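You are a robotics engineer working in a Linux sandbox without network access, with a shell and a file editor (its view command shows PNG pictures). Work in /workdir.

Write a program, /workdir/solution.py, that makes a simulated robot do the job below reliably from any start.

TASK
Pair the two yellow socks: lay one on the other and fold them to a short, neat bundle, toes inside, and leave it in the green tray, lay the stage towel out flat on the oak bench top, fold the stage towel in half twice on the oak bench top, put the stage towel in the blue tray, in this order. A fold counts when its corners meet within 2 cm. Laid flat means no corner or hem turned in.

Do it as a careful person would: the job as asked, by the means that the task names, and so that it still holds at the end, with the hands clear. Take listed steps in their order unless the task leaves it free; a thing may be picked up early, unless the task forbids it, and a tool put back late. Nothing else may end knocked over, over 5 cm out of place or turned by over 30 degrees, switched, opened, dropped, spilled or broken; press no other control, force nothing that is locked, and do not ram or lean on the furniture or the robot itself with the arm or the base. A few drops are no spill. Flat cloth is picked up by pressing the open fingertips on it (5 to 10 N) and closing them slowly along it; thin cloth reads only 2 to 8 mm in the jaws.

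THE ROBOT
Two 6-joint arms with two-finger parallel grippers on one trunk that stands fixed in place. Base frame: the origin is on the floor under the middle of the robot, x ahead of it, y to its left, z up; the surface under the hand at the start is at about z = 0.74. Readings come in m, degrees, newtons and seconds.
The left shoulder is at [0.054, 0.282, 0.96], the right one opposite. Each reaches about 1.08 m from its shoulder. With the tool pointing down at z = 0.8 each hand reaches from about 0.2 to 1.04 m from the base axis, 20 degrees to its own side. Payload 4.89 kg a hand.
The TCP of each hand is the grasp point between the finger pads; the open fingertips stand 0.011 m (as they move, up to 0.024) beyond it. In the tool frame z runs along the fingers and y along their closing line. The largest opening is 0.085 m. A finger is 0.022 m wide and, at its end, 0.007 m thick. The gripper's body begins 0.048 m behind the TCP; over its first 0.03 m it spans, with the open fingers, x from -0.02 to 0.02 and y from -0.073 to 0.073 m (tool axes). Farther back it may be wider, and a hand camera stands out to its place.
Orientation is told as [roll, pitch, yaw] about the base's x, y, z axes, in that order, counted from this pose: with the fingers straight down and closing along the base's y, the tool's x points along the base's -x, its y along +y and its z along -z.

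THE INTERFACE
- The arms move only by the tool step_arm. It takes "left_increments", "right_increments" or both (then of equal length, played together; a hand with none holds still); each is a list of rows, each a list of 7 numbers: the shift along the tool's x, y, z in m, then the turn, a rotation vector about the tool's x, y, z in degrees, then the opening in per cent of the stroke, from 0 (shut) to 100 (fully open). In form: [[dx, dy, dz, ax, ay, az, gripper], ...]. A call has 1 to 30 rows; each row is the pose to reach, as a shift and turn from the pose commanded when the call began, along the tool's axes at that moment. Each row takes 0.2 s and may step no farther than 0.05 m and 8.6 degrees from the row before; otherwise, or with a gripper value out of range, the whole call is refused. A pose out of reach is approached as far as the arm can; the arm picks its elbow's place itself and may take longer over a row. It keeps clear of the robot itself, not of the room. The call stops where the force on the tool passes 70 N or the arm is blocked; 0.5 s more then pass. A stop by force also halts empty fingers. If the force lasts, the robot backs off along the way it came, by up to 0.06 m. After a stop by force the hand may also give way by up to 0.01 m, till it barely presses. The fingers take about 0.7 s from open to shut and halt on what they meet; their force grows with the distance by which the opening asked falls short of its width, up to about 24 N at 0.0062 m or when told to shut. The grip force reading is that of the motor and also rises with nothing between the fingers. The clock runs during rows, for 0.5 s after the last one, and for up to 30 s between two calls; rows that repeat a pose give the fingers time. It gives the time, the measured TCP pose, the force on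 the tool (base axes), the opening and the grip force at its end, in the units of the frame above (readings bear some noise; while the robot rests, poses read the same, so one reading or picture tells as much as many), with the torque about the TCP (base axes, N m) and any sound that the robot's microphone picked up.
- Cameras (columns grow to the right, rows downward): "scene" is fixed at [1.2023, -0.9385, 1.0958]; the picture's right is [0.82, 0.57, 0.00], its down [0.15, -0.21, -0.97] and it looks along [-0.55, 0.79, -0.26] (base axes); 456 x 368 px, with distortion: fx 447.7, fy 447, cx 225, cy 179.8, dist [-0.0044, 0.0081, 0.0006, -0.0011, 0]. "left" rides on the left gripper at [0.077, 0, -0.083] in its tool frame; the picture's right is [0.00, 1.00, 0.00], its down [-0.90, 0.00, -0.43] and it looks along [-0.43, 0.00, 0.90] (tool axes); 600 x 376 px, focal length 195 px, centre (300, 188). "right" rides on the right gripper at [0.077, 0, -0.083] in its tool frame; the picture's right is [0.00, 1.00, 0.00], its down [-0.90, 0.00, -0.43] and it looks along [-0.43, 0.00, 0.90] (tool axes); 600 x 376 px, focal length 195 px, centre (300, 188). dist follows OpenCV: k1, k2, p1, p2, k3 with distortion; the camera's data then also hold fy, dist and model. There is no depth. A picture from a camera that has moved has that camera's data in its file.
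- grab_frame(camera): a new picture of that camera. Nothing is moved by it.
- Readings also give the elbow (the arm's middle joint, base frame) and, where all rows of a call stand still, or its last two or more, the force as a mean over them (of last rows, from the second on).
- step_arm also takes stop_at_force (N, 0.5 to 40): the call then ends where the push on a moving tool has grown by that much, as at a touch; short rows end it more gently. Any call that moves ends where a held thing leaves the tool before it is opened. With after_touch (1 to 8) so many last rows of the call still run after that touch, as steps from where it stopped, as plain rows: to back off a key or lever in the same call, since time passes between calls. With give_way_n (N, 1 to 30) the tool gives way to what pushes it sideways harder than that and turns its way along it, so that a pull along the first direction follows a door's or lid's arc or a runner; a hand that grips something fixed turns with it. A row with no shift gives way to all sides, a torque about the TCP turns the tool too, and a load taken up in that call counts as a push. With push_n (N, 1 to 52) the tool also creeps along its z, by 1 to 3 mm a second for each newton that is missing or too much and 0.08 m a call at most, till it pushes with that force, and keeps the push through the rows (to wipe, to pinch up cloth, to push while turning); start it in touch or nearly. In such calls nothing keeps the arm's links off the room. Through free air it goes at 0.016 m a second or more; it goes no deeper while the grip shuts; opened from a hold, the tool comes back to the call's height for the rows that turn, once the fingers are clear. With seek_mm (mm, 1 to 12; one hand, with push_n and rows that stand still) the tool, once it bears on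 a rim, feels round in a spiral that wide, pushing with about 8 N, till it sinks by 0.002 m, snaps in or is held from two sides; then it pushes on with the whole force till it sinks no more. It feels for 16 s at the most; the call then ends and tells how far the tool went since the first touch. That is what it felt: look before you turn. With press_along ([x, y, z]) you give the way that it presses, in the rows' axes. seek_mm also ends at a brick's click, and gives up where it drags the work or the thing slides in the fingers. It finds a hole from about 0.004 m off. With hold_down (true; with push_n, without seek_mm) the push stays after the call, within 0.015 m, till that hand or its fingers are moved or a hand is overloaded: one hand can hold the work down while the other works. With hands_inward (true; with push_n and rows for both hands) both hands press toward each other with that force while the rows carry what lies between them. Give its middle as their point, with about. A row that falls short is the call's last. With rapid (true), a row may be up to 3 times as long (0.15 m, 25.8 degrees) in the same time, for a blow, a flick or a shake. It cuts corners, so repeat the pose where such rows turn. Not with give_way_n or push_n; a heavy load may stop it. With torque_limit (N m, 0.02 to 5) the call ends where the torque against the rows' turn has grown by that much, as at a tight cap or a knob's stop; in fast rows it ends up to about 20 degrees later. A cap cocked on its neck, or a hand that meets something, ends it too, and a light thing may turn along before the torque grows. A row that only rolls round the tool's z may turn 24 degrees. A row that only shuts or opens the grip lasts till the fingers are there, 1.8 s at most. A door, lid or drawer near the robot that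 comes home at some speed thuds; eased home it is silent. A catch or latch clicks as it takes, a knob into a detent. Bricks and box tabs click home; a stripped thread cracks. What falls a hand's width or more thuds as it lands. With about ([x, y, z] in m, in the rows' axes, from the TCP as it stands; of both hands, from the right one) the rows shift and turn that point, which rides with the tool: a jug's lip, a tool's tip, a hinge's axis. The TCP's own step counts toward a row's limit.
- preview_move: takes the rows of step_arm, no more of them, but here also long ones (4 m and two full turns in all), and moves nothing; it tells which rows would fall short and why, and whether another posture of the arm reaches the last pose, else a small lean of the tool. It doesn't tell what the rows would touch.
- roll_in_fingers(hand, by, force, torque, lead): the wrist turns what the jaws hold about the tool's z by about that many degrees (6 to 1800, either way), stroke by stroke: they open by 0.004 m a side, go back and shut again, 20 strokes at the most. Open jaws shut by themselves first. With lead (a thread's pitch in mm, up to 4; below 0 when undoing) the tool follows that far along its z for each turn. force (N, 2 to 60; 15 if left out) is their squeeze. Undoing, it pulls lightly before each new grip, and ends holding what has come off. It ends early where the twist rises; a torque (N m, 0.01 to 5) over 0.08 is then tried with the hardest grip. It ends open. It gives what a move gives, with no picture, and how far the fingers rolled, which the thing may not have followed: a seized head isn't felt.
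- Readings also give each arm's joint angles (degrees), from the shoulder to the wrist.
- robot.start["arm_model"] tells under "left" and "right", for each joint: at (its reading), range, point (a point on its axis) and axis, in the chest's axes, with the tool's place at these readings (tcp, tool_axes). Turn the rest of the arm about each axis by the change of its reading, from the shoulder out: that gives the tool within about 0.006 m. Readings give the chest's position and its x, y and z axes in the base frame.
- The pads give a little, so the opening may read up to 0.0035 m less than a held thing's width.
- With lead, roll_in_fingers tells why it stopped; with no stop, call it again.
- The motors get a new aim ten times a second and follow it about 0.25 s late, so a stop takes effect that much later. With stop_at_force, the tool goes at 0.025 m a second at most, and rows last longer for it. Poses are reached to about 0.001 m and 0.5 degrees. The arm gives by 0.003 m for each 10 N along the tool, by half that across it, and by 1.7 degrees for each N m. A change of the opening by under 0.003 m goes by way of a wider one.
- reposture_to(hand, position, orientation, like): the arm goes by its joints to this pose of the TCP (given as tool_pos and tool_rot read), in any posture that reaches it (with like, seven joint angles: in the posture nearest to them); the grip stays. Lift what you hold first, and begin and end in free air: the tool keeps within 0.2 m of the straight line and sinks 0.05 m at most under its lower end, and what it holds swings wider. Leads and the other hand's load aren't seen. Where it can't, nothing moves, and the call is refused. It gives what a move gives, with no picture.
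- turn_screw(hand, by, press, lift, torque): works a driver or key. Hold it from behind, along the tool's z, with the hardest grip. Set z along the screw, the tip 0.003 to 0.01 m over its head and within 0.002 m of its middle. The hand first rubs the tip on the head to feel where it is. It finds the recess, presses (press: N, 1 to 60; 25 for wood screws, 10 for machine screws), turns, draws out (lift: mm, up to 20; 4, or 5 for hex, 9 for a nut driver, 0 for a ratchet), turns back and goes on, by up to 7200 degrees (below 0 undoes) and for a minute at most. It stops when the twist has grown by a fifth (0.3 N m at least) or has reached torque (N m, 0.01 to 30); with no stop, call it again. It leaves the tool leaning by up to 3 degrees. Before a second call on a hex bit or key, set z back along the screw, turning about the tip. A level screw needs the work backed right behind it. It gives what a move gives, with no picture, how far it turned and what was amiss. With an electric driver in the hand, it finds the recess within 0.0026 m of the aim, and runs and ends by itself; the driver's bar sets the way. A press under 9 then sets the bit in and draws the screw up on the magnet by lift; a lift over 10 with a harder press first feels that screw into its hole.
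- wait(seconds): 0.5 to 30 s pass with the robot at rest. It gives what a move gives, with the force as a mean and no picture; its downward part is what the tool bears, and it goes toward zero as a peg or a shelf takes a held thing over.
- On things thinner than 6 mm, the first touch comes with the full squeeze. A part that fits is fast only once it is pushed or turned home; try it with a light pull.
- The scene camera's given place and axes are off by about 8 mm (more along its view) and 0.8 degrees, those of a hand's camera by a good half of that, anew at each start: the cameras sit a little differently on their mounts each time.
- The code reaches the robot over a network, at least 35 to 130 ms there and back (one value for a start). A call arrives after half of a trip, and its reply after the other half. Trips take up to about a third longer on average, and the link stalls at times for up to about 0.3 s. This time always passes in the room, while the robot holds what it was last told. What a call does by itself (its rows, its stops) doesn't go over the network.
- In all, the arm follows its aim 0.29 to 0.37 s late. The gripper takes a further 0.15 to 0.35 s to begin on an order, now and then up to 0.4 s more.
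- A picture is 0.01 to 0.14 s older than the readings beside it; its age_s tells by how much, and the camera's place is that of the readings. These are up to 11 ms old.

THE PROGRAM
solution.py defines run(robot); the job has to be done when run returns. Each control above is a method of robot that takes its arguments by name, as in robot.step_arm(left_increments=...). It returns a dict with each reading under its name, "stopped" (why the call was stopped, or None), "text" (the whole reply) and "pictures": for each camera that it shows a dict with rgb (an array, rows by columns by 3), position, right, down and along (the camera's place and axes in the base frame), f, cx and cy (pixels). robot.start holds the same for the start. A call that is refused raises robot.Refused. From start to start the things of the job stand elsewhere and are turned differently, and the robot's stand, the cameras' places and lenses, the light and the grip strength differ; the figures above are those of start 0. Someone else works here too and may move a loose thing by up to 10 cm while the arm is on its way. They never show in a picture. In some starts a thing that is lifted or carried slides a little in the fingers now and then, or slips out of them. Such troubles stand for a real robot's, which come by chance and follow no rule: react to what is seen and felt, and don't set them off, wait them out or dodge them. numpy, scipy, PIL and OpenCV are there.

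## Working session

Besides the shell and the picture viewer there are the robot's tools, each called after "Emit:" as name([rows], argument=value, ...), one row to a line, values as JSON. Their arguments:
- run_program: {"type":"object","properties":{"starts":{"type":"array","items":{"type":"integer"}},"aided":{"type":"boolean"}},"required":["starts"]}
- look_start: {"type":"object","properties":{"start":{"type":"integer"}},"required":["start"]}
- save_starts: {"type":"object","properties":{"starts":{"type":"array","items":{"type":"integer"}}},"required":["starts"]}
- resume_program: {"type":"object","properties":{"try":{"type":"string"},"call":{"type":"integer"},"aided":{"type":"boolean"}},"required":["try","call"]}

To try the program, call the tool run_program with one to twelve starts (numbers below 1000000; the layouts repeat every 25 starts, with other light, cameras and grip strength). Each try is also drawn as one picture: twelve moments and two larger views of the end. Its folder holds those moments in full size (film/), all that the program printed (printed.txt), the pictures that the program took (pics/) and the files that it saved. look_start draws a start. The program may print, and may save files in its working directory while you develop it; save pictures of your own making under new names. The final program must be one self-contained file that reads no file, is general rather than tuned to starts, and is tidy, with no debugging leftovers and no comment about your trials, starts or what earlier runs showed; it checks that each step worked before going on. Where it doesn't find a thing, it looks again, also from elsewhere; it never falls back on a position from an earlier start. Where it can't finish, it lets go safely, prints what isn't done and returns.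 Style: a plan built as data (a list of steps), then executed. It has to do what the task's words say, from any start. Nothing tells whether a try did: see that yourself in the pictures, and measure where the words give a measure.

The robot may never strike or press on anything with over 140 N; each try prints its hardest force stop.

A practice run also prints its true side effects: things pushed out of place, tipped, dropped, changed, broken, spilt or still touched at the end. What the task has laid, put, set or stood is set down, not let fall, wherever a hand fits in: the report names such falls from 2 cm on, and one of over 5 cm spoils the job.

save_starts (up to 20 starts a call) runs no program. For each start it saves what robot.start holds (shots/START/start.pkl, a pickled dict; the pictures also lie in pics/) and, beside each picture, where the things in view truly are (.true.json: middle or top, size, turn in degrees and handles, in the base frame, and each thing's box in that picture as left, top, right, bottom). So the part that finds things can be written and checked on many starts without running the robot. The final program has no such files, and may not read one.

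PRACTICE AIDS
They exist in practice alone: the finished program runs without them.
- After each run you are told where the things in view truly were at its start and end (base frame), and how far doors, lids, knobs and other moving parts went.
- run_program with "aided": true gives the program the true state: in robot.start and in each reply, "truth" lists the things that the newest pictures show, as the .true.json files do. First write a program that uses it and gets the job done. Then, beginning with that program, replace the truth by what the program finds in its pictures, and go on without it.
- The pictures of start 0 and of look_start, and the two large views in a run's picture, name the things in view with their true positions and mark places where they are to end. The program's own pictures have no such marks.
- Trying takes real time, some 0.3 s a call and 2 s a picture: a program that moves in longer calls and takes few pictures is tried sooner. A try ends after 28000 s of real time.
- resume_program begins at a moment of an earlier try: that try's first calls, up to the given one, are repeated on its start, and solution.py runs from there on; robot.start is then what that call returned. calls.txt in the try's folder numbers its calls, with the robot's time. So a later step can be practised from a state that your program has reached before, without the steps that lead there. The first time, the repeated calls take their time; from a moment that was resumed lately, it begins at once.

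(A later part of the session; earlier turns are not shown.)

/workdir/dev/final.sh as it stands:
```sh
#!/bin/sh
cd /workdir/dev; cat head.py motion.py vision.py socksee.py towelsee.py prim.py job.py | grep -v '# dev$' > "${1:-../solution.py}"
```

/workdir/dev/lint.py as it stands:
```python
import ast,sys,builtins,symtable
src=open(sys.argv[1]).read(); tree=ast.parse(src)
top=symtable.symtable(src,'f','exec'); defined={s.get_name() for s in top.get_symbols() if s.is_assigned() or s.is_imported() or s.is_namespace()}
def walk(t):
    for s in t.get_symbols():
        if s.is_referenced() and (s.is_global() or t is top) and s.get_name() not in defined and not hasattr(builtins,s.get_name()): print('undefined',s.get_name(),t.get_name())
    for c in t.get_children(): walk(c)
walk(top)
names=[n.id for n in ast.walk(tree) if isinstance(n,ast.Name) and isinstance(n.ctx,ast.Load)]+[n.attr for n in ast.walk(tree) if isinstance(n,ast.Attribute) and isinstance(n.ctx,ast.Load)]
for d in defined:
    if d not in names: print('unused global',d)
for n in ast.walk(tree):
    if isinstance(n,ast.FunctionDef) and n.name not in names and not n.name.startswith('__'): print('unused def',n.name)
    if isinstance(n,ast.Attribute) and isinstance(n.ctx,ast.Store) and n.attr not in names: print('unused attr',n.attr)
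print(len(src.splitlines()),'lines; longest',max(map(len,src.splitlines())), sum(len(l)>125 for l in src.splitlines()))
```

```bash
cd /workdir/dev; ./final.sh; python3 lint.py ../solution.py; sed -n 1,520p ../solution.py
```

```text
1475 lines; longest 141 15
"""Pairs two socks into a bundle, lays a towel out flat, folds it twice, and puts both in their trays."""

from collections import namedtuple
from contextlib import suppress
from copy import copy
from itertools import product

import cv2
import numpy as np
from scipy.ndimage import map_coordinates
from scipy.optimize import least_squares
from scipy.spatial.transform import Rotation

HANDS = ("left", "right")
ARM_BASE = {"left": np.array([0.06, 0.42]), "right": np.array([0.06, -0.42])}
FULL_GAP = 0.085
BENCH = 0.74
BENCH_X = (0.5, 1.3)
LEFTWARD = {"left": 1, "right": -1}


class Setback(Exception):
    """A move or a grasp did not go as planned."""


# ---------------------------------------------------------------- geometry

def unit(v):
    return np.asarray(v, float) / max(np.linalg.norm(v), 1e-9)


def way(degrees):
    return np.array([np.cos(np.radians(degrees)), np.sin(np.radians(degrees))])


def heading(v):
    return float(np.degrees(np.arctan2(v[1], v[0])))


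def wrap(degrees, period=360.0):
    return (degrees + period / 2) % period - period / 2


def left_of(v):
    return np.array([-v[1], v[0]])


def dist(a, b):
    return float(np.linalg.norm(np.asarray(a) - np.asarray(b)))


class Pose:
    """A hand's pose, told by its fingertips.

    xy is the middle between the tips and z their lowest point. side is the heading of the camera's side of the
    hand, lean a level vector that points where the tips lean (its length in degrees), and gap the opening.
    """

    def __init__(self, xy, z, side=180.0, lean=(0.0, 0.0), gap=0.0):
        self.xy, self.z, self.side = np.array(xy, float), float(z), float(side)
        self.lean, self.gap = np.array(lean, float), float(gap)

    def but(self, **changes):
        return Pose(**{**vars(self), **changes})

    def toward(self, other, t):
        return Pose(**{k: v + (vars(other)[k] - v) * t for k, v in vars(self).items()})

    def axes(self):
        upright = np.column_stack([[*way(self.side), 0], [*way(self.side - 90), 0], [0, 0, -1]])
        return Rotation.from_rotvec([self.lean[1], -self.lean[0], 0], degrees=True).as_matrix() @ upright

    def tcp(self):
        axes = self.axes()
        length = np.sqrt(0.0572 ** 2 - (self.gap / 2 - 0.005) ** 2) * 0.93 - 0.0292
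        corner = 0.011 * abs(axes[2, 0]) + (self.gap / 2 + 0.006) * abs(axes[2, 1])
        return np.array([*self.xy, self.z + corner]) - axes[:, 2] * length

    @staticmethod
    def of(hand, tcp, axes, gap):
        lean = unit(axes[:2, 2]) * np.degrees(np.arccos(np.clip(-axes[2, 2], -1, 1)))
        upright = Rotation.from_rotvec([-lean[1], lean[0], 0], degrees=True).as_matrix() @ axes
        pose = Pose((0, 0), 0, wrist_side(hand, tcp[:2], heading(upright[:, 0])), lean, gap)
        shift = tcp - pose.tcp()
        return pose.but(xy=shift[:2], z=shift[2])


def arm_heading(hand, xy):
    """Heading of the upright plane in which the arm lies when its wrist is over xy."""
    span = np.asarray(xy) - ARM_BASE[hand]
    return heading(span) + (1 if hand == "left" else -1) * np.degrees(np.arcsin(0.134 / np.linalg.norm(span)))


def wrist_side(hand, xy, side):
    """The same heading, counted within the wrist's range of turn."""
    plane = arm_heading(hand, xy)
    return plane + (side - plane) % 360


def overreach(hand, pose):
    """How far the wrist lies beyond the comfortable length of upper arm and forearm."""
    along = pose.axes()[:, 2]
    wrist = pose.tcp() - 0.242 * along
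    plane = way(arm_heading(hand, wrist[:2]))
    link = unit(np.cross(along, [*left_of(plane), 0]))
    joint = wrist - 0.1 * link
    return np.hypot((joint[:2] - ARM_BASE[hand]) @ plane, joint[2] - 0.96) - 0.806


def in_reach(hand, pose, direction=None, most=48.0):
    """The pose, leaning just as much more as the arm needs to get there, up to most degrees in all."""
    if overreach(hand, pose) <= 0:
        return pose
    direction = unit(pose.xy - ARM_BASE[hand]) if direction is None else direction
    already = pose.lean @ direction
    low, high = 0.0, max(0.0, np.sqrt(max(0.0, most ** 2 - pose.lean @ pose.lean + already ** 2)) - already)
    for _ in range(12):
        middle = (low + high) / 2
        if overreach(hand, pose.but(lean=pose.lean + direction * middle)) > 0:
            low = middle
        else:
            high = middle
    return pose.but(lean=pose.lean + direction * high)


# ---------------------------------------------------------------- arms

class Arms:
    """Moves the hands through poses in the base frame and keeps the latest readings."""

    def __init__(self, robot):
        self.robot, self.reading = robot, robot.start
        self.pose, self.doubt = {}, {}
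        for hand in HANDS:
            self.pose[hand] = self.measured(hand, min(FULL_GAP, self.gap(hand)))
            self.doubt[hand] = 0

    def gap(self, hand):
        return self.reading[hand + "_finger_gap"]

    def holds(self, hand):
        return self.pose[hand].gap == 0 and self.gap(hand) > 0.0011

    def force(self, hand):
        return np.array(self.reading.get(hand + "_mean force", self.reading[hand + "_wrist_force"]))

    def measured(self, hand, gap):
        turn = Rotation.from_euler("xyz", self.reading[hand + "_tool_rot"], degrees=True).as_matrix()
        return Pose.of(hand, np.array(self.reading[hand + "_tool_pos"]), turn @ np.diag([-1.0, 1, -1]), gap)

    def rows(self, legs, pace):
        """Cuts legs ({hand: pose}, with an optional pace or count of rows) into rows that step_arm accepts."""
        now = {hand: self.pose[hand] for hand in HANDS if any(hand in leg for leg in legs)}
        rows = []
        for leg in legs:
            goal = {hand: leg.get(hand, now[hand]) for hand in now}
            count = max([leg.get("rows", 1)] + [
                int(np.ceil(dist([*now[h].xy, now[h].z], [*goal[h].xy, goal[h].z]) / leg.get("pace", pace) - 1e-6))
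                for h in now])
            for _ in range(6):
                cut = [{h: in_reach(h, now[h].toward(goal[h], i / count)) for h in now} for i in range(count + 1)]
                excess = max(max(dist(a[h].tcp(), b[h].tcp()) / 0.048,
                                 np.degrees(Rotation.from_matrix(a[h].axes().T @ b[h].axes()).magnitude()) / 8.3)
                             for a, b in zip(cut, cut[1:]) for h in now)
                if excess <= 1:
                    break
                count = int(np.ceil(count * min(excess, 8 if count < 10 else 1.5)))
            else:
                raise Setback("no smooth way to the pose")
            rows += cut[1:]
            now = goal
        return rows

    def increments(self, rows):
        arguments = {}
        for hand in rows[0]:
            origin, axes = self.pose[hand].tcp(), self.pose[hand].axes()
            arguments[hand + "_increments"] = [
                [*map(float, axes.T @ (row[hand].tcp() - origin)),
                 *map(float, Rotation.from_matrix(axes.T @ row[hand].axes()).as_rotvec(degrees=True)),
                 float(np.clip(row[hand].gap / FULL_GAP * 100, 0, 100))] for row in rows]
        return arguments

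    def move(self, *legs, pace=0.045, **options):
        """Goes through the legs; a pace is the fingertips' travel in one row."""
        rows = self.rows(legs, pace)
        while rows:
            count = min(30, self.under_half_turn(rows))
            part, rows = rows[:count], rows[count:]
            self.reading = self.robot.step_arm(**self.increments(part), **options)
            stopped = self.reading["stopped"] or ("out of reach" in self.reading["text"] and "out of reach")
            for hand, pose in part[-1].items():
                self.track(hand, pose, stopped, "push_n" in options)
            if stopped and "stop_at_force" in options:
                return
            if stopped:
                raise Setback(stopped)

    def reaches(self, *legs):
        """Whether the arms get through these poses, clear of each other."""
        rows = [{hand: in_reach(hand, pose) for hand, pose in leg.items()} for leg in legs]
        return "short" not in self.robot.preview_move(**self.increments(rows))["text"]

    def under_half_turn(self, rows):
        for i, row in enumerate(rows):
            if any(abs(pose.side - self.pose[hand].side) > 165 for hand, pose in row.items()):
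                return max(i, 1)
        return len(rows)

    def track(self, hand, asked, stopped, pushed):
        """Keeps the commanded pose, from which step_arm counts, also where the robot has changed it."""
        seen = self.measured(hand, asked.gap)
        seen.side = asked.side + wrap(seen.side - asked.side)
        if stopped:
            seen.side = wrist_side(hand, seen.xy, seen.side)
            self.pose[hand], self.doubt[hand] = seen, 3
        elif pushed:
            self.pose[hand], self.doubt[hand] = asked.but(z=seen.z - 0.0003 * self.force(hand)[2]), 2
        elif self.doubt[hand] and np.linalg.norm(self.force(hand)) < 2.5:
            self.pose[hand] = asked.toward(seen, 0.6)
            self.doubt[hand] -= 1
        else:
            self.pose[hand] = asked

# ---------------------------------------------------------------- seeing

CAMERA_PLACE = np.array([0.077, 0.0, -0.083])
CAMERA_AXES = np.array([[0, 1, 0], [-0.903, 0, -0.43], [-0.43, 0, 0.903]])
OAK = np.log([208.0, 165.0, 117.0])


def disc(radius):
    return cv2.getStructuringElement(cv2.MORPH_ELLIPSE, (2 * radius + 1, 2 * radius + 1))


def parts_of(mask):
    """The connected parts of a mask, the largest first."""
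    count, labels, stats, _ = cv2.connectedComponentsWithStats(mask.astype(np.uint8), connectivity=4)
    return [labels == i + 1 for i in np.argsort(-stats[1:, cv2.CC_STAT_AREA])[:8]]


class Camera:
    """A hand camera, with what has been learnt of its mount and of its colours."""

    def __init__(self):
        self.shift, self.oak = np.zeros(3), OAK

    def learn_colours(self, picture):
        """Takes the commonest oak-like colour on the bench's plane as the one that all others are told from."""
        for spread in (0.22, 0.12, 0.07):
            top = TopView(picture, self, (BENCH_X, (-1.0, 1.0)), BENCH, 0.008)
            like = top.seen & (np.hypot(top.red, top.yellow) < spread) & (np.abs(top.light) < 0.6)
            if like.sum() > 200:
                self.oak = np.median(top.logs[like], axis=0)

    def learn_mount(self, picture):
        """Finds the camera's offset from where the open fingertips appear; tells whether both were plain to see."""
        def pixels(points, shift=0.0):
            seen = (np.array(points) - CAMERA_PLACE - shift) @ CAMERA_AXES.T
            return np.array([picture["cx"], picture["cy"]]) + picture["f"] * seen[:, :2] / seen[:, 2:]

        bright = picture["rgb"].max(axis=2).astype(np.float32)
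        steps = np.arange(-22, 22.1, 0.25)
        shifts = np.stack(np.meshgrid(steps, steps), -1).reshape(-1, 1, 2)
        corners, found = [], []
        for s in (-1, 1):
            pad = [[-0.008, s * 0.0425, 0.011], [0.011, s * 0.0425, 0.011],
                   [0.011, s * 0.0495, 0.011], [0.011, s * 0.0495, -0.004]]
            line = pixels(pad)
            spots = np.concatenate([np.linspace(a, b, 10)[1:-1] for a, b in zip(line, line[1:])])
            out = np.repeat([-s * left_of(unit(b - a)) for a, b in zip(line, line[1:])], 8, axis=0)
            deep, inside, outside, clear = (
                map_coordinates(bright, (spots + shifts + out * d).transpose(2, 0, 1)[::-1], order=1)
                for d in (-4, -1.5, 1.5, 4))
            score = (np.sqrt(np.clip((outside - inside) / (clear + 10), 0, 1)) - 0.3 * deep / (clear + 10)).mean(axis=1)
            if score.max() < 0.4:
                return False
            corners.append(pad[1])
            found.append(line[1] + shifts[score.argmax(), 0])
        fit = least_squares(lambda shift: (pixels(corners, shift) - found).ravel(), np.zeros(3))
        if np.abs(fit.fun).max() > 1.5 or np.abs(fit.x).max() > 0.016:
            return False
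        self.shift = fit.x
        return True

    def frame(self, picture):
        axes = np.array([picture["right"], picture["down"], picture["along"]])
        return np.array(picture["position"]) + axes.T @ CAMERA_AXES @ self.shift, axes

    def project(self, picture, points):
        place, axes = self.frame(picture)
        seen = (points - place) @ axes.T
        depth = np.maximum(seen[..., 2:], 1e-3)
        return np.array([picture["cx"], picture["cy"]]) + picture["f"] * seen[..., :2] / depth


class TopView:
    """A picture laid out on a level plane, with its colours counted from that of the oak."""

    def __init__(self, picture, camera, window, z, cell=0.002):
        self.origin, self.cell, self.z = np.array([window[0][0], window[1][0]]), cell, z
        self.eye = camera.frame(picture)[0]
        self.grid = np.stack(np.meshgrid(*(np.arange(a, b, cell) for a, b in window), indexing="ij"), -1)
        spots = camera.project(picture, np.dstack([self.grid, np.full(self.grid.shape[:2], z)])).astype(np.float32)
        column, row = spots[..., 0], spots[..., 1]
        height, width = picture["rgb"].shape[:2]
        breadth = np.interp(row, [200, 222, 240, 376], [22, 26, 75, 290]) + 1000 * picture.get("gap", FULL_GAP)
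        fingers = (np.abs(column - picture["cx"]) < breadth) & (row > 200)
        self.seen = (column >= 0) & (column <= width - 1) & (row >= 0) & (row <= height - 1) & ~fingers
        smooth = cv2.GaussianBlur(picture["rgb"].astype(np.float32), (0, 0), 0.7)
        self.logs = np.log(cv2.remap(smooth, column, row, cv2.INTER_LINEAR) + 8)
        r, g, b = np.moveaxis(self.logs - camera.oak, -1, 0)
        self.red, self.yellow, self.light = r - g, g - b, g

    def hide(self, box):
        """Counts a box, and what lies behind it, as unseen."""
        foot = np.array([box.point(a, b, 0.004) for a in (-1, 1) for b in (-1, 1)])
        rim = self.eye[:2] + (foot - self.eye[:2]) * (self.eye[2] - self.z) / max(self.eye[2] - box.top, 0.02)
        self.seen &= ~self.filled(cv2.convexHull(np.vstack([foot, rim]).astype(np.float32))[:, 0])

    def tidy(self, mask, close=0.003, clear=0.003):
        mask = cv2.morphologyEx((mask & self.seen).astype(np.uint8), cv2.MORPH_CLOSE, disc(round(close / self.cell)))
        return cv2.morphologyEx(mask, cv2.MORPH_OPEN, disc(round(clear / self.cell))) > 0

    def coloured(self, name):
        red, yellow, light = self.red, self.yellow, self.light
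        return self.tidy({
            "oak": (np.abs(red) < 0.12) & (np.abs(yellow) < 0.17) & (light > -0.9),
            "sock": (yellow > 0.22) & (np.abs(red) < 0.2) & (light > -0.9),
            "blue": (red < -0.33) & (yellow < -0.42) & (light > -1.5),
            "green": (red < -0.3) & (yellow > -0.25) & (light > -1.7),
            "grey": (np.abs(yellow - self.grey()) < 0.055) & (np.abs(red + 0.23) < 0.11) & (light > -1.3),
        }[name])

    def grey(self):
        """The tint of the basket, the coldest of the neutral things."""
        neutral = self.seen & (np.abs(self.red + 0.23) < 0.1) & (np.abs(self.yellow + 0.41) < 0.13) & (self.light > -1)
        return np.percentile(self.yellow[neutral], 30) if neutral.any() else -0.39

    def area(self, mask):
        return mask.sum() * self.cell ** 2

    def cut_off(self, mask):
        """The share of a shape's edge that borders on the unseen."""
        edge = (cv2.dilate(mask.astype(np.uint8), disc(2)) > 0) & ~mask
        return (edge & ~self.seen).sum() / max(edge.sum(), 1)

    def outline(self, mask):
        lines, _ = cv2.findContours(mask.astype(np.uint8), cv2.RETR_EXTERNAL, cv2.CHAIN_APPROX_NONE)
        return self.origin + max(lines, key=len)[:, 0, ::-1] * self.cell

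    def filled(self, polygon):
        mask = np.zeros(self.seen.shape, np.uint8)
        corners = np.round((np.asarray(polygon) - self.origin)[:, ::-1] / self.cell * 16).astype(np.int32)
        return cv2.fillPoly(mask, [corners], 1, shift=4) > 0

    def at(self, values, points):
        index = np.moveaxis((np.asarray(points) - self.origin) / self.cell, -1, 0)
        return map_coordinates(values.astype(np.float32), index, order=1, mode="nearest")


class Box:
    """An open box on the bench. Its first axis points away from the robot, its second to the left."""

    def __init__(self, points, height):
        (x, y), (a, b), angle = cv2.minAreaRect(np.asarray(points, np.float32) * 1000)
        turn = wrap(angle, 90)
        self.centre, self.top = np.array([x, y]) / 1000, BENCH + height
        self.axes = np.array([way(turn), way(turn + 90)])
        self.half = np.array([a, b] if abs(wrap(angle - turn, 180)) < 45 else [b, a]) / 2000

    def point(self, ahead, left, margin=0.0):
        return self.centre + ((self.half + margin) * [ahead, left]) @ self.axes

    def outside(self, points):
        """How far points lie outside the walls; below zero within them."""
        return (np.abs((np.asarray(points)[..., :2] - self.centre) @ self.axes.T) - self.half).max(axis=-1)

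    def clearance(self, points):
        return np.maximum(np.abs(self.outside(points) + 0.003) - 0.003, points[..., 2] - self.top).min()


def find_box(picture, camera, colour, height, least):
    """The box of that colour: what shows it both at the height of its rim and at that of its foot."""
    rim, foot = (TopView(picture, camera, ((BENCH_X[0], 1.2), (-1.0, 1.0)), BENCH + z, 0.003) for z in (height, 0.002))
    hulls = []
    for top in (rim, foot):
        parts = parts_of(top.coloured(colour))
        if not parts:
            return None
        hulls.append(top.filled(cv2.convexHull(top.outline(parts[0]).astype(np.float32))[:, 0]))
    mask = hulls[0] & hulls[1]
    if rim.area(mask) < least:
        return None
    box = Box(rim.outline(mask), height)
    return box if rim.area(mask) > 0.88 * 4 * box.half.prod() else None


def find_front(picture, camera, y):
    """How far ahead the oak begins, or None."""
    top = TopView(picture, camera, ((0.4, 0.7), (y - 0.2, y + 0.2)), BENCH, 0.001)
    rise = np.where(top.seen[:-4] & top.seen[4:] & (np.abs(top.light[4:]) < 0.4), top.light[4:] - top.light[:-4], 0)
    profile = np.median(rise, axis=1)
    return top.grid[profile.argmax() + 4, 0, 0] + 0.002 if profile.max() > 0.2 else None

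# ---------------------------------------------------------------- socks

class Sock:
    """A sock lying flat. Its own axes start mid-cuff and run down the leg and toward the hollow side."""

    SHAPE = np.array([[0, -41], [190, -43], [220, -31], [245, -6], [337, 124], [336, 166], [315, 182], [262, 169],
                      [192, 66], [170, 52], [140, 44], [0, 41]]) / 1000

    def __init__(self, origin, turn, mirror):
        self.origin, self.turn, self.mirror = np.array(origin, float), turn, mirror
        self.axes = np.array([way(turn), way(turn + 90 * mirror)])
        self.misfit = 0.0

    def point(self, own):
        return self.origin + np.asarray(own) @ self.axes

    def way(self, own_heading):
        return way(own_heading) @ self.axes

    def outline(self):
        return self.point(self.SHAPE)

    def reversed(self):
        """The same bend with cuff and toe exchanged."""
        return Sock(self.point((0.32, 0.176)), heading(self.way(235)), -self.mirror)


def signed_distance(top, mask):
    inside, outside = (cv2.distanceTransform(m.astype(np.uint8), cv2.DIST_L2, 5) for m in (mask, ~mask))
    return (outside - inside + np.where(mask, 0.5, -0.5)) * top.cell


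def settle_sock(top, distance, sock):
    """Shifts and turns a sock's outline until it lies on the edge of the yellow."""
    shape = np.vstack([Sock.SHAPE, Sock.SHAPE[:1]])
    rim = np.concatenate([np.linspace(a, b, int(dist(a, b) / 0.005), endpoint=False) for a, b in zip(shape, shape[1:])])

    def moved(p):
        return Sock(sock.origin + p[:2], sock.turn + 300 * p[2], sock.mirror)

    def misses(p):
        points = moved(p).point(rim)
        return np.where(top.at(top.seen, points) > 0.99, top.at(distance, points), 0.002)

    fit = least_squares(misses, np.zeros(3), lambda p: np.transpose([(misses(p + d) - misses(p - d)) / 0.001 for d in np.eye(3) * 0.0005]),
                        bounds=(-0.05, 0.05), loss="cauchy", f_scale=0.003, x_scale=0.01)
    best = moved(fit.x)
    best.misfit = float(np.minimum(np.abs(fit.fun), 0.008).mean())
    return best


def find_socks(top, count, mirror=None):
    """The flat socks that fit the yellow best; mirror is the way they bend, if that is known."""
    mask = top.coloured("sock")
    distance = signed_distance(top, mask)
    evidence, step, socks = np.where(top.seen, mask * 2.0 - 1, 0).astype(np.float32), 3, []
    size = int(0.23 / (top.cell * step))
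    for _ in range(count):
        small = cv2.blur(evidence, (step, step))[::step, ::step]
        best = (0.0, None)
        for bend, turn in product((1, -1), range(0, 360, 5)):
            middle = Sock((0, 0), turn, bend).point((0.175, 0.06))
            corners = Sock(-middle, turn, bend).outline()[:, ::-1] / (top.cell * step) + size
            stencil = cv2.fillPoly(np.zeros((2 * size + 1,) * 2, np.float32), [np.int32(corners * 16)], 1.0, shift=4)
            score = cv2.filter2D(small, -1, stencil / stencil.sum(), borderType=cv2.BORDER_CONSTANT)
            if score.max() > best[0]:
                spot = top.origin + np.array(np.unravel_index(score.argmax(), score.shape)) * top.cell * step
                best = (score.max(), Sock(spot - middle, turn, bend))
        if best[0] < 0.55:
            break
        sock = min((settle_sock(top, distance, s) for s in (best[1], best[1].reversed()) if mirror in (None, s.mirror)),
                   key=lambda s: s.misfit)
        evidence[top.filled(sock.outline())] = -0.3
        socks.append(sock)
    return socks

# ---------------------------------------------------------------- towel

TOWEL_WIDTH, TOWEL_LENGTH, STRIPE_INSET = 0.298, 0.436, 0.037


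class Corner:
    """A corner of the towel that lies open, with the ways inward along its short and its long edge."""

    def __init__(self, xy, turn, mirror, score=0.0):
        self.xy, self.mirror, self.score = np.array(xy), mirror, score
        self.short, self.long = way(turn), way(turn + 90 * mirror)


def towel_in(top, ground):
    """The towel's shape against the given ground, and its red stripes."""
    stripes = (top.red > -0.04) & (top.yellow < -0.2) & (top.red - top.yellow > 0.3) & top.seen
    if ground == "grey":
        cloth = (top.yellow > top.grey() + 0.045) & (top.yellow < -0.12)
    else:
        tint = top.red + top.yellow
        cloth = (tint < -0.3) & (top.red > -0.33) & (top.light > -0.9)
        no_glare = top.tidy(stripes | cloth & ((tint < -0.39) & (top.yellow < -0.24) | (top.light < 0)), 0.004, 0.004)
        cloth &= cv2.dilate(no_glare.astype(np.uint8), disc(round(0.004 / top.cell))) > 0
    return top.tidy(cloth | stripes, 0.004, 0.004), stripes


def find_corners(top, cloth, stripes):
    """Places where two edges meet squarely and a stripe runs beside one of them, the surest first."""
    size = int(0.07 / top.cell)
    offsets = np.stack(np.meshgrid(*[np.arange(-size, size + 1) * top.cell] * 2, indexing="ij"), -1)
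    ground, cloth, stripes = (m.astype(np.float32) for m in (top.seen & ~cloth, cloth, stripes))
    poses, best, index = [], np.zeros(cloth.shape, np.float32), np.zeros(cloth.shape, int)

    def share(values, stencil):
        return cv2.filter2D(values, -1, stencil.astype(np.float32) / stencil.sum(), borderType=cv2.BORDER_CONSTANT)

    for mirror in (1, -1):
        for turn in range(0, 360, 6):
            a, b = offsets @ way(turn), offsets @ way(turn + 90 * mirror)
```

```bash
cd /workdir/dev; sed -n 520,1000p ../solution.py
```

```text
            a, b = offsets @ way(turn), offsets @ way(turn + 90 * mirror)
            near, depth = (a < 0.055) & (b < 0.04), np.minimum(a, b)
            score = (share(cloth, near & (depth > 0) & (depth < 0.01)) * share(ground, near & (depth < 0) & (depth > -0.01))) ** 2
            score *= np.clip(0.3 + 1.5 * share(stripes, near & (b > 0) & (np.abs(a - STRIPE_INSET) < 0.007)), 0, 1)
            index[score > best] = len(poses)
            best = np.maximum(best, score)
            poses.append((turn, mirror))
    corners = []
    while len(corners) < 4 and best.max() > 0.45:
        spot = np.unravel_index(best.argmax(), best.shape)
        corners.append(Corner(top.grid[spot], *poses[index[spot]], best[spot]))
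        best[np.linalg.norm(top.grid - top.grid[spot], axis=-1) < 0.04] = 0
    return corners


def sharpened(outline, corner):
    """Where the straight edges on both sides of a rounded corner of an outline meet."""
    index = int(np.linalg.norm(outline - corner, axis=1).argmin())
    lines = []
    for sense in (1, -1):
        run = outline[(index + sense * np.arange(min(40, len(outline) // 4))) % len(outline)]
        run = run[np.abs(np.linalg.norm(run - corner, axis=1) - 0.03) < 0.021]
        if len(run) < 5:
            return np.array(corner)
        dx, dy, x, y = cv2.fitLine(run.astype(np.float32), cv2.DIST_L2, 0, 0.01, 0.01).ravel()
        lines.append((-dy, dx, dx * y - dy * x))
    normals, offsets = np.array(lines)[:, :2], np.array(lines)[:, 2]
    if abs(np.linalg.det(normals)) < 0.7:
        return np.array(corner)
    meeting = np.linalg.solve(normals, offsets)
    return meeting if dist(meeting, corner) < 0.015 else np.array(corner)


class Sheet:
    """The towel's outline on the bench. Its corners run near right, far right, far left, near left."""

    def __init__(self, top, mask):
        self.outline, self.area = top.outline(mask), top.area(mask)
        frame = Box(self.outline, 0)
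        self.centre, self.axes, self.size = frame.centre, frame.axes, 2 * frame.half
        own = (self.outline - self.centre) @ self.axes.T
        tips = [self.outline[(own @ d).argmax()] for d in ((-1, -1), (1, -1), (1, 1), (-1, 1))]
        self.corners = np.array([sharpened(self.outline, tip) for tip in tips], float)
        self.sides = np.linalg.norm(np.roll(self.corners, -1, axis=0) - self.corners, axis=1)

    def excess(self, ahead, across):
        """By how much the sides are longer than they should be."""
        return self.sides - [ahead, across, ahead, across]

    def edge(self, spot, out):
        """The point of the outline that lies that way from a spot within it."""
        offsets = self.outline - spot
        return self.outline[np.where(np.abs(offsets @ left_of(out)) < 0.003, offsets @ out, -1).argmax()]


# ---------------------------------------------------------------- handling cloth

def hand_skin(pose):
    """Points on the outside of a gripper and its camera."""
    half, axes = pose.gap / 2, pose.axes()
    heights = np.arange(0, 0.125, 0.008)
    steps = [0, 0.035, 0.05, 0.065, 0.085, 0.12]
    wide = np.interp(heights, steps, [half + 0.008, half + 0.014, half + 0.028, max(half + 0.03, 0.055), 0.073, 0.073])
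    deep = np.interp(heights, steps, [0.011, 0.011, 0.014, 0.02, 0.025, 0.04])
    points = [[a * d, b * w, 0.02 - h] for h, w, d in zip(heights, wide, deep)
              for a in (-1, 1) for b in np.linspace(-1, 1, 9)]
    points += [[x, y, -0.068 + 0.45 * max(x - 0.077, 0)] for x in np.arange(0.03, 0.101, 0.007) for y in (-0.022, 0, 0.022)]
    return pose.tcp() + np.array(points) @ axes.T


Bite = namedtuple("Bite", "inset opening roll")


class Grip:
    """A way to take an edge: the inner finger pins the cloth while the outer one scoops the edge up against it.

    out points from the cloth across its edge, flip tells on which side the camera is, and lean is added to
    the bite's own roll.
    """

    def __init__(self, hand, edge, out, bite, flip, lean=(0.0, 0.0)):
        self.hand, self.edge, self.out, self.bite = hand, edge, out, bite
        start = Pose(edge + out * (bite.opening / 2 - bite.inset), BENCH, wrist_side(hand, edge, heading(out) + 90 * flip),
                     lean - out * bite.roll, bite.opening)
        along = left_of(out) * np.sign(left_of(out) @ (edge - ARM_BASE[hand]))
        self.open = in_reach(hand, start, along, 40)
        self.shut = self.open.but(xy=edge + out * (0.15 * bite.opening - bite.inset), gap=0.0)

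    def room(self, boxes):
        return min(box.clearance(hand_skin(pose)) for box in boxes for pose in (self.open, self.shut))


def facing(pose, out):
    """The camera's heading, nearest to the present one, at which the jaws close along out."""
    return pose.side + wrap(heading(out) + 90 - pose.side, 180)


class Workplace:
    """The robot at the bench: what it knows of the boxes there, and its ways to look at and handle cloth."""

    def __init__(self, robot):
        self.robot, self.arms = robot, Arms(robot)
        self.cameras = {hand: Camera() for hand in HANDS}
        self.boxes, self.middle, self.front = {}, 0.0, None
        self.focus, self.sight, self.pair = None, None, None
        self.wary, self.towel_out = True, False

    # looking

    def picture(self, hand):
        return {**self.robot.grab_frame(camera=hand)["pictures"][hand], "gap": self.arms.gap(hand)}

    def parked(self, hand):
        return Pose((0.55, self.middle + 0.42 * LEFTWARD[hand]), 1.05, 180)

    def rise(self):
        if min(pose.z for pose in self.arms.pose.values()) < 0.85:
            return [{hand: pose.but(z=max(pose.z, 0.86)) for hand, pose in self.arms.pose.items()}]
        return []

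    def stand_back(self):
        self.arms.move(*self.rise(), {hand: self.parked(hand) for hand in HANDS})

    def go_over(self, hand, spot, height, side=180.0, gap=0.0):
        """Brings a hand's camera to that height over the spot, and the other hand out of the way."""
        other = HANDS[hand == "left"]
        pose = Pose(np.array(spot) - way(side) * (0.077 - 0.16 * height), BENCH + height - 0.1, side, gap=gap)
        for back in np.arange(0, 0.2, 0.01):
            viewpoint = pose.but(xy=pose.xy - unit(pose.xy - ARM_BASE[hand]) * back)
            if np.radians(np.linalg.norm(in_reach(hand, viewpoint).lean)) * (height - 0.1) <= back:
                break
        self.arms.move(*self.rise(), {hand: viewpoint, other: self.parked(other)}, {"rows": 1})
        if any(self.arms.holds(h) for h in HANDS):
            raise Setback("cloth has clung to the fingers")

    def view(self, hand, spot, reach, z):
        ahead = np.clip([spot[0] - reach, spot[0] + reach], self.front - 0.025, self.front + 0.53)
        return TopView(self.picture(hand), self.cameras[hand], (ahead, (spot[1] - reach, spot[1] + reach)), z)

    def cloth_in(self, top, kind):
        """Where socks, the towel on the bench or the towel in its basket show in a view."""
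        if kind == "socks":
            return top.coloured("sock")
        if kind == "heap":
            within = copy(top)
            within.seen = top.seen & (self.boxes["basket"].outside(top.grid) < -0.008)
            return towel_in(within, "grey")[0]
        top.hide(self.boxes["basket"])
        return towel_in(top, "oak")[0]

    def expect(self, spot, height, z=BENCH + 0.003, lengthwise=False):
        """Notes where the next look should begin."""
        self.focus, self.sight = (np.array(spot, float), height, z, lengthwise), None

    def find(self, kind, least):
        """A view that shows the cloth whole, and the cloth in it; it looks from elsewhere as long as needed."""
        if self.sight and self.sight[0] is self.arms.reading:
            return self.sight[1:]
        spot, height, z, lengthwise = self.focus
        elsewhere = [(0.8, self.middle + y) for y in (0.0, -0.35, 0.3)] if kind != "heap" else [spot + (0, 0.1)]
        best = None
        for _ in range(4):
            hand = "left" if spot[1] > 0.0 or kind == "heap" else "right"
            self.go_over(hand, spot, height, 180 - 90 * LEFTWARD[hand] * lengthwise)
            top = self.view(hand, spot, 0.36, z)
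            cloth = self.cloth_in(top, kind)
            parts = [part for part in parts_of(cloth) if top.area(part) > least]
            if not parts and (best or not elsewhere):
                break
            if not parts:
                spot, height = np.array(elsewhere.pop(0)), 0.52
                continue
            cloth = np.any(parts[:2 if kind == "socks" else 1], axis=0)
            if best is None or top.area(cloth) > best[0].area(best[1]):
                best = top, cloth
            if top.cut_off(cloth) < 0.12 or height > 0.5:
                break
            spot, height = top.grid[cloth].mean(axis=0), height + 0.08
        if best is None:
            raise Setback(f"no {kind} in sight")
        self.focus, self.sight = (best[0].grid[best[1]].mean(axis=0), height, z, lengthwise), (self.arms.reading, *best)
        return best

    def confirm(self, grip, kind, top, cloth):
        """Makes sure, from right above, that the cloth still lies where it was seen."""
        if not self.wary:
            return
        close = self.view(grip.hand, grip.edge, 0.08, top.z)
        differs = self.cloth_in(close, kind) != (top.at(cloth, close.grid) > 0.5)
        both = close.seen & (top.at(top.seen, close.grid) > 0.99) & (np.linalg.norm(close.grid - grip.edge, axis=-1) < 0.065)
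        if (differs & both).sum() > 0.2 * both.sum():
            raise Setback("the cloth has been moved")

    # handling

    def fits(self, grip):
        return overreach(grip.hand, grip.open) < 0.002 and grip.room(self.boxes.values()) > 0.004

    def best(self, grips, side):
        """Of the grips that fit, the one with the most room, the least lean and the camera nearest to that side."""
        def cost(grip):
            return (np.linalg.norm(grip.open.lean + grip.out * grip.bite.roll) + 0.3 * abs(grip.open.side - side)
                    - 2 * grip.bite.roll - 1500 * min(grip.room(self.boxes.values()), 0.014))

        return min(filter(self.fits, grips), key=cost, default=None)

    def hover(self, *grips, z=0.86):
        goal = {hand: self.parked(hand) for hand in HANDS} | {grip.hand: grip.open.but(z=z) for grip in grips}
        self.arms.move(*self.rise(), goal, {"rows": 1})

    def pinch(self, grips, floor, least, force=7.0):
        """Presses the open fingertips down, closes them slowly, and checks that each holds at least so much."""
        def each(pose, z):
            return {grip.hand: getattr(grip, pose).but(z=z) for grip in grips}

        arms, z = self.arms, floor + 0.003
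        arms.move(each("open", floor + 0.03), {**each("open", z), "pace": 0.014})
        if max(arms.force(grip.hand)[2] for grip in grips) > 16:
            raise Setback("the fingers met something above the cloth")
        wiggle = {hand: pose.but(side=pose.side + 1) for hand, pose in each("shut", z).items()}
        arms.move({**each("open", z), "rows": 3}, {**each("shut", z), "rows": 6}, wiggle, each("shut", z), push_n=force)
        arms.move({**each("shut", z + 0.012), "rows": 2})
        if min(arms.gap(grip.hand) for grip in grips) < least:
            raise Setback("the pinch missed")

    def eased(self, hands):
        """The poses in which these hands, which must still hold the cloth, no longer press on it."""
        arms = self.arms
        if not all(arms.holds(hand) for hand in hands):
            raise Setback("the cloth has slipped out")
        return {h: arms.pose[h].but(z=arms.pose[h].z + 0.00045 * max(arms.force(h)[2] - 1.5, 0)) for h in hands}

    def release(self, outs, opening, sweep, rise=0.002):
        """Opens the jaws a little and strokes the held edge down flat, outward, without pressing on it."""
        arms, start = self.arms, self.eased(outs)

        def each(along, up, gap=opening):
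            return {h: pose.but(xy=pose.xy + outs[h] * along, z=pose.z + up, gap=gap) for h, pose in start.items()}

        arms.move({**each(opening / 2 - 0.002, 0), "rows": 3}, {"rows": 1}, {**each(sweep, rise), "rows": 3},
                  {**each(sweep + 0.004, rise + 0.012, opening + 0.026), "rows": 3}, {"rows": 2}, each(sweep + 0.005, 0.07, opening + 0.026))

    def unpinch(self, outs, opening):
        """Draws the outer finger away, so that the held edge drops flat while the inner finger stays where it is."""
        loose = {h: pose.but(gap=self.arms.gap(h) + 0.007) for h, pose in self.eased(outs).items()}
        wide = {h: pose.but(xy=pose.xy + outs[h] * (opening - pose.gap) / 2, gap=opening) for h, pose in loose.items()}
        self.arms.move(loose, {"rows": 2})
        self.arms.move({**wide, "rows": 5}, {"rows": 2}, {h: pose.but(z=pose.z + 0.07) for h, pose in wide.items()}, pace=0.025)

    def slide(self, hand, pose, shift):
        """Gathers a handful of rumpled cloth and slides it along."""
        arms, other = self.arms, HANDS[hand == "left"]
        arms.move(*self.rise(), {hand: pose.but(z=0.88), other: self.parked(other)}, {hand: pose.but(z=pose.z + 0.04)})
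        arms.move({hand: pose.but(z=pose.z + 0.003)}, pace=0.005, stop_at_force=5.0)
        shut = arms.pose[hand].but(z=arms.pose[hand].z + 0.003, gap=0.0)
        arms.move({hand: shut, "rows": 6}, {"rows": 2})
        there = shut.but(xy=shut.xy + shift, z=shut.z + 0.008)
        arms.move({hand: shut.but(z=there.z)}, {hand: there}, {"rows": 1}, {hand: there.but(gap=0.06), "rows": 3}, {"rows": 3},
                  {hand: there.but(z=0.88, gap=0.06), "pace": 0.04}, pace=0.015)

    def nudge(self, spot, shift, floor):
        """Slides flat cloth along under a shut fingertip."""
        hand = min(HANDS, key=lambda h: dist(spot, ARM_BASE[h]))
        other, pose = HANDS[hand == "left"], Pose(spot, floor + 0.003, wrist_side(hand, spot, 180))
        pose = max((pose.but(side=side) for side in (180, 135, 225, 90, 270)), key=lambda p: min(0.015, *(
            box.clearance(hand_skin(in_reach(hand, p.but(xy=p.xy + s)))) for box in self.boxes.values() for s in (0, shift))))
        self.arms.move(*self.rise(), {hand: pose.but(z=0.86), other: self.parked(other)}, {hand: pose.but(z=floor + 0.03)},
                       {hand: pose, "pace": 0.014})
        self.arms.move({hand: pose, "rows": 3}, {hand: pose.but(xy=spot + shift)}, {"rows": 1}, pace=0.01, push_n=4.0)

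    def let_go(self):
        """Sets down whatever the hands hold, and lifts them clear."""
        arms = self.arms
        held = {hand: arms.pose[hand] for hand in HANDS if arms.holds(hand)}
        if any(pose.z > BENCH + 0.05 for pose in held.values()):
            shift = (0.85, self.middle) - np.mean([pose.xy for pose in held.values()], axis=0)
            high = max(pose.z for pose in held.values()) + 0.03
            try:
                arms.move({h: p.but(xy=p.xy + shift - (0.25, 0), z=high) for h, p in held.items()}
                          | {h: self.parked(h) for h in HANDS if h not in held},
                          {h: p.but(xy=p.xy + shift, z=BENCH + 0.02) for h, p in held.items()})
            except Setback:
                arms.move({h: arms.pose[h].but(z=BENCH + 0.02) for h in held}, pace=0.02, stop_at_force=8.0)
        opened = {hand: pose.but(gap=max(pose.gap, 0.03)) for hand, pose in arms.pose.items()}
        arms.move({**opened, "rows": 4}, {hand: pose.but(z=max(pose.z, 0.86)) for hand, pose in opened.items()})


# ---------------------------------------------------------------- the boxes

BOXES = {"blue": ("right", "blue", 0.035, 0.045), "green": ("right", "green", 0.035, 0.022),
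         "basket": ("left", "grey", 0.07, 0.1)}


def box_in(place, name, picture):
    hand, colour, height, least = BOXES[name]
    return find_box(picture, place.cameras[hand], colour, height, least)


def find_boxes(place):
    """Finds the trays and the basket, and learns the cameras' colours and mounts on the way."""
    sources = {}
    for x, aside, z in ((0.8, 0.37, 1.22), (0.72, 0.47, 1.25), (0.8, 0.25, 1.15)):
        place.arms.move({hand: Pose((x, aside * LEFTWARD[hand]), z) for hand in HANDS}, {"rows": 1})
        for hand in {BOXES[name][0] for name in BOXES if name not in sources}:
            picture = place.picture(hand)
            place.cameras[hand].learn_colours(picture)
            sources |= {name: picture for name in BOXES
                        if BOXES[name][0] == hand and name not in sources and box_in(place, name, picture)}
        if len(sources) == len(BOXES):
            break
    else:
        raise Setback("a tray or the basket is not in sight")
    place.boxes = {name: box_in(place, name, picture) for name, picture in sources.items()}
    place.middle = np.mean(free_strip(place))
    for hand in HANDS:
        for x in (0.76, 0.68, 0.84):
            place.go_over(hand, (x, place.middle), 0.25, gap=FULL_GAP)
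            if place.cameras[hand].learn_mount(place.picture(hand)):
                break
    place.boxes = {name: box_in(place, name, picture) or place.boxes[name] for name, picture in sources.items()}
    for hand, x in (("right", 0.62), ("left", 0.65)):
        if place.front is None:
            place.go_over(hand, (x, place.middle), 0.25)
            place.front = find_front(place.picture(hand), place.cameras[hand], place.middle)


def free_strip(place):
    """How far to the left the free strip between the trays and the basket begins and ends."""
    return (max(place.boxes[name].point(a, 1)[1] for name in ("blue", "green") for a in (-1, 1)),
            min(place.boxes["basket"].point(a, -1)[1] for a in (-1, 1)))


def boxes_known(place):
    return len(place.boxes) == len(BOXES) and place.front is not None


def box_again(place, name):
    """Looks whether a box still stands where it did; what the hand holds may hide it."""
    known, hand = place.boxes[name], BOXES[name][0]
    for height in (None, 0.55):
        if height:
            pose = place.arms.pose[hand]
            place.arms.move({hand: pose.but(xy=(min(pose.xy[0], 0.78), pose.xy[1]), z=BENCH + height - 0.1)}, {"rows": 1})
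        box = box_in(place, name, place.picture(hand))
        if box and np.abs(box.half - known.half).max() < 0.009:
            if dist(box.centre, known.centre) > 0.015:
                place.boxes[name] = box
            break
    return place.boxes[name]


def see_basket(place):
    above = Pose((0.8, place.boxes["basket"].centre[1]), 1.22)
    place.arms.move(*place.rise(), {"left": above, "right": place.parked("right")}, {"rows": 1})
    return box_again(place, "basket")


def draw_basket(place):
    """Draws the basket a little nearer by its wall if the right hand could not work in its near corner."""
    arms, basket = place.arms, see_basket(place)
    toward = ARM_BASE["right"] - basket.point(-1, -1)
    shift = unit(toward) * min(np.linalg.norm(toward) - 0.845, 0.04)
    if shift @ unit(toward) < 0.012:
        return
    held = Pose(basket.point(-0.55, -1, -0.003), basket.top - 0.022, 180 + heading(basket.axes[0]))
    there = held.but(xy=held.xy + shift)
    arms.move({"left": held.but(z=0.86, gap=0.045)}, {"left": held.but(gap=0.045), "pace": 0.02}, {"left": held, "rows": 5}, {"rows": 2})
    if not arms.holds("left"):
        raise Setback("the basket's wall was missed")
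    arms.move({"left": there, "pace": 0.01}, {"rows": 1}, {"left": there.but(gap=0.04), "rows": 3}, {"rows": 2},
              {"left": there.but(z=0.87, gap=0.04)})
    basket.centre = basket.centre + shift


def basket_in_reach(place):
    return dist(ARM_BASE["right"], see_basket(place).point(-1, -1)) < 0.97


def stow(place, grip, length, name, sense, thickness):
    """Lifts a pinched packet, draws it in over a tray's side wall (sense 1 is leftward) and lays it down."""
    arms, tray, start = place.arms, place.boxes[name], grip.shut
    hang, high = length - grip.bite.inset, BENCH + length + 0.03
    turn = wrap(heading(tray.axes[1] * sense) - heading(grip.out))
    pose = Pose(tray.point(0, 1, 0.12), high, start.side + turn)
    lifts = ((0.27, BENCH + 0.02 + 0.5 * hang), (0.5, BENCH + 0.02 + 0.87 * hang), (0.7, high))
    arms.move(*[{"right": start.but(xy=start.xy - grip.out * hang * back, z=z), "pace": 0.03} for back, z in lifts],
              {"right": pose}, {"rows": 1})
    tray = box_again(place, name)
    inward = tray.axes[1] * sense
    wall, end = tray.point(0, -sense), tray.centre + inward * (length / 2 - 0.003 - grip.bite.inset)
    path = ((wall - inward * 0.03, BENCH + 0.025 + hang), (wall + inward * 0.28 * hang, tray.top + 0.55 * hang),
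            (end - inward * 0.22 * hang, tray.top + 0.015), (end, BENCH + 0.005 + thickness))
    arms.move({"right": pose.but(xy=wall - inward * 0.05)},
              *[{"right": pose.but(xy=xy, z=z), "pace": 0.025} for xy, z in path])
    place.unpinch({"right": inward}, grip.bite.inset + 0.017)
    place.expect(tray.centre, 0.28, BENCH + thickness)


def lies_in(tray, outline):
    return tray.outside(outline).max() < 0.008


# ---------------------------------------------------------------- the socks

SOCK_AREA = cv2.contourArea(np.float32(Sock.SHAPE))
SOCK_HOLDS, HOLLOW = ((0.016, 0.041), (0.288, 0.175)), 116
TOE, TOE_RADIUS, TOE_BED = np.array([0.303, 0.148]), 0.035, np.array([0.088, 0.005])


def see_flat_socks(place, count):
    top, cloth = place.find("socks", 0.003)
    socks = sorted(find_socks(top, count), key=lambda sock: sock.outline()[:, 0].mean())
    if len(socks) < count:
        raise Setback("the socks do not lie flat")
    return top, cloth, socks


def toe_fold(place, sock):
    """The best grip on the toe, and the pose in which it lays the toe on the leg; None if there is no room."""
    crease, normal = sock.point((TOE + TOE_BED) / 2), unit(sock.point(TOE) - sock.point(TOE_BED))
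    options = []
    for hand, angle in product(HANDS, (45, 25, 65)):
        out = sock.way(angle)
        turn = 2 * wrap(heading(normal) - heading(out))
        grip = place.best((Grip(hand, sock.point(TOE) + out * TOE_RADIUS, out, Bite(0.04, 0.055, roll), flip)
                           for roll, flip in product((8, 4), (1, -1))), 180 - turn / 2)
        if grip:
            xy = grip.shut.xy - 2 * normal * ((grip.shut.xy - crease) @ normal)
            goal = in_reach(hand, Pose(xy, BENCH + 0.016, grip.open.side + turn))
            if overreach(hand, goal) < 0.002 and abs(goal.side - arm_heading(hand, xy) - 180) < 165:
                cost = np.linalg.norm(grip.open.lean) + 0.4 * np.linalg.norm(goal.lean) + 0.4 * abs(angle - 45)
                options.append((cost, grip, goal.but(lean=(0, 0)), way(heading(out) + turn + 180)))
    return min(options, key=lambda option: option[0])[1:] if options else None


def sock_grips(place, sock):
    """Grips for both hands on a sock's hollow side, by cuff and toe; None where there is no room."""
    holds = sorted(SOCK_HOLDS, key=lambda own: -sock.point(own)[1])
    return [place.best((Grip(hand, sock.point(own) + shift * unit(sock.point((0.15, 0.1)) - sock.point(own)),
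                             sock.way(HOLLOW), Bite(0.02, 0.035, 6 - 100 * shift), flip)
                        for flip, shift in product((1, -1), (0.0, 0.012))), 180 + 90 * LEFTWARD[hand])
            for hand, own in zip(HANDS, holds)]


def sock_path(grips, upper, lower):
    """The hands' poses that lift the upper sock till it hangs, and those that lay it down heel first."""
    def over(sock, back, height):
        out = sock.way(HOLLOW)
        return {grip.hand: Pose(sock.point((grip.edge - upper.origin) @ upper.axes.T) - out * (0.034 + back),
                                BENCH + height, facing(grip.shut, out)) for grip in grips}

    return ([over(upper, 0.02, 0.06), over(upper, 0.06, 0.13), over(upper, 0.085, 0.18), over(lower, 0.145, 0.18)],
            [over(lower, 0.145 * (1 - np.cos(t)), 0.009 + 0.125 * np.sin(t)) for t in np.radians(range(90, -1, -18))])


def stacking_effort(place, upper, lower):
    """How far the hands must lean to lay the one sock on the other, and more if the toes would then be hemmed in."""
    grips = sock_grips(place, upper)
    if None in grips:
        return np.inf
    lean = max(np.linalg.norm(in_reach(hand, pose, most=60).lean)
               for path in sock_path(grips, upper, lower) for leg in path for hand, pose in leg.items())
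    return np.inf if lean > 50 else lean + (0 if toe_fold(place, lower) else 30)


def stack_socks(place):
    """Takes one sock by cuff and toe, lets it hang, and lays it on the other."""
    for nudges_left in (3, 2, 1, 0):
        place.expect((0.81, place.middle), 0.54)
        top, cloth, socks = see_flat_socks(place, 2)
        effort, (upper, lower) = min(((stacking_effort(place, *order), order) for order in (socks, socks[::-1])),
                                     key=lambda option: option[0])
        if effort == np.inf:
            raise Setback("no room to take either sock")
        if toe_fold(place, lower) or not nudges_left:
            break
        spot = lower.point((0.045, 0.0))
        place.nudge(spot, unit(spot - lower.point((0.175, 0.045))) * 0.025, BENCH + 0.003)
    grips = sock_grips(place, upper)
    place.hover(*grips, z=0.88)
    place.confirm(grips[1], "socks", top, cloth)
```

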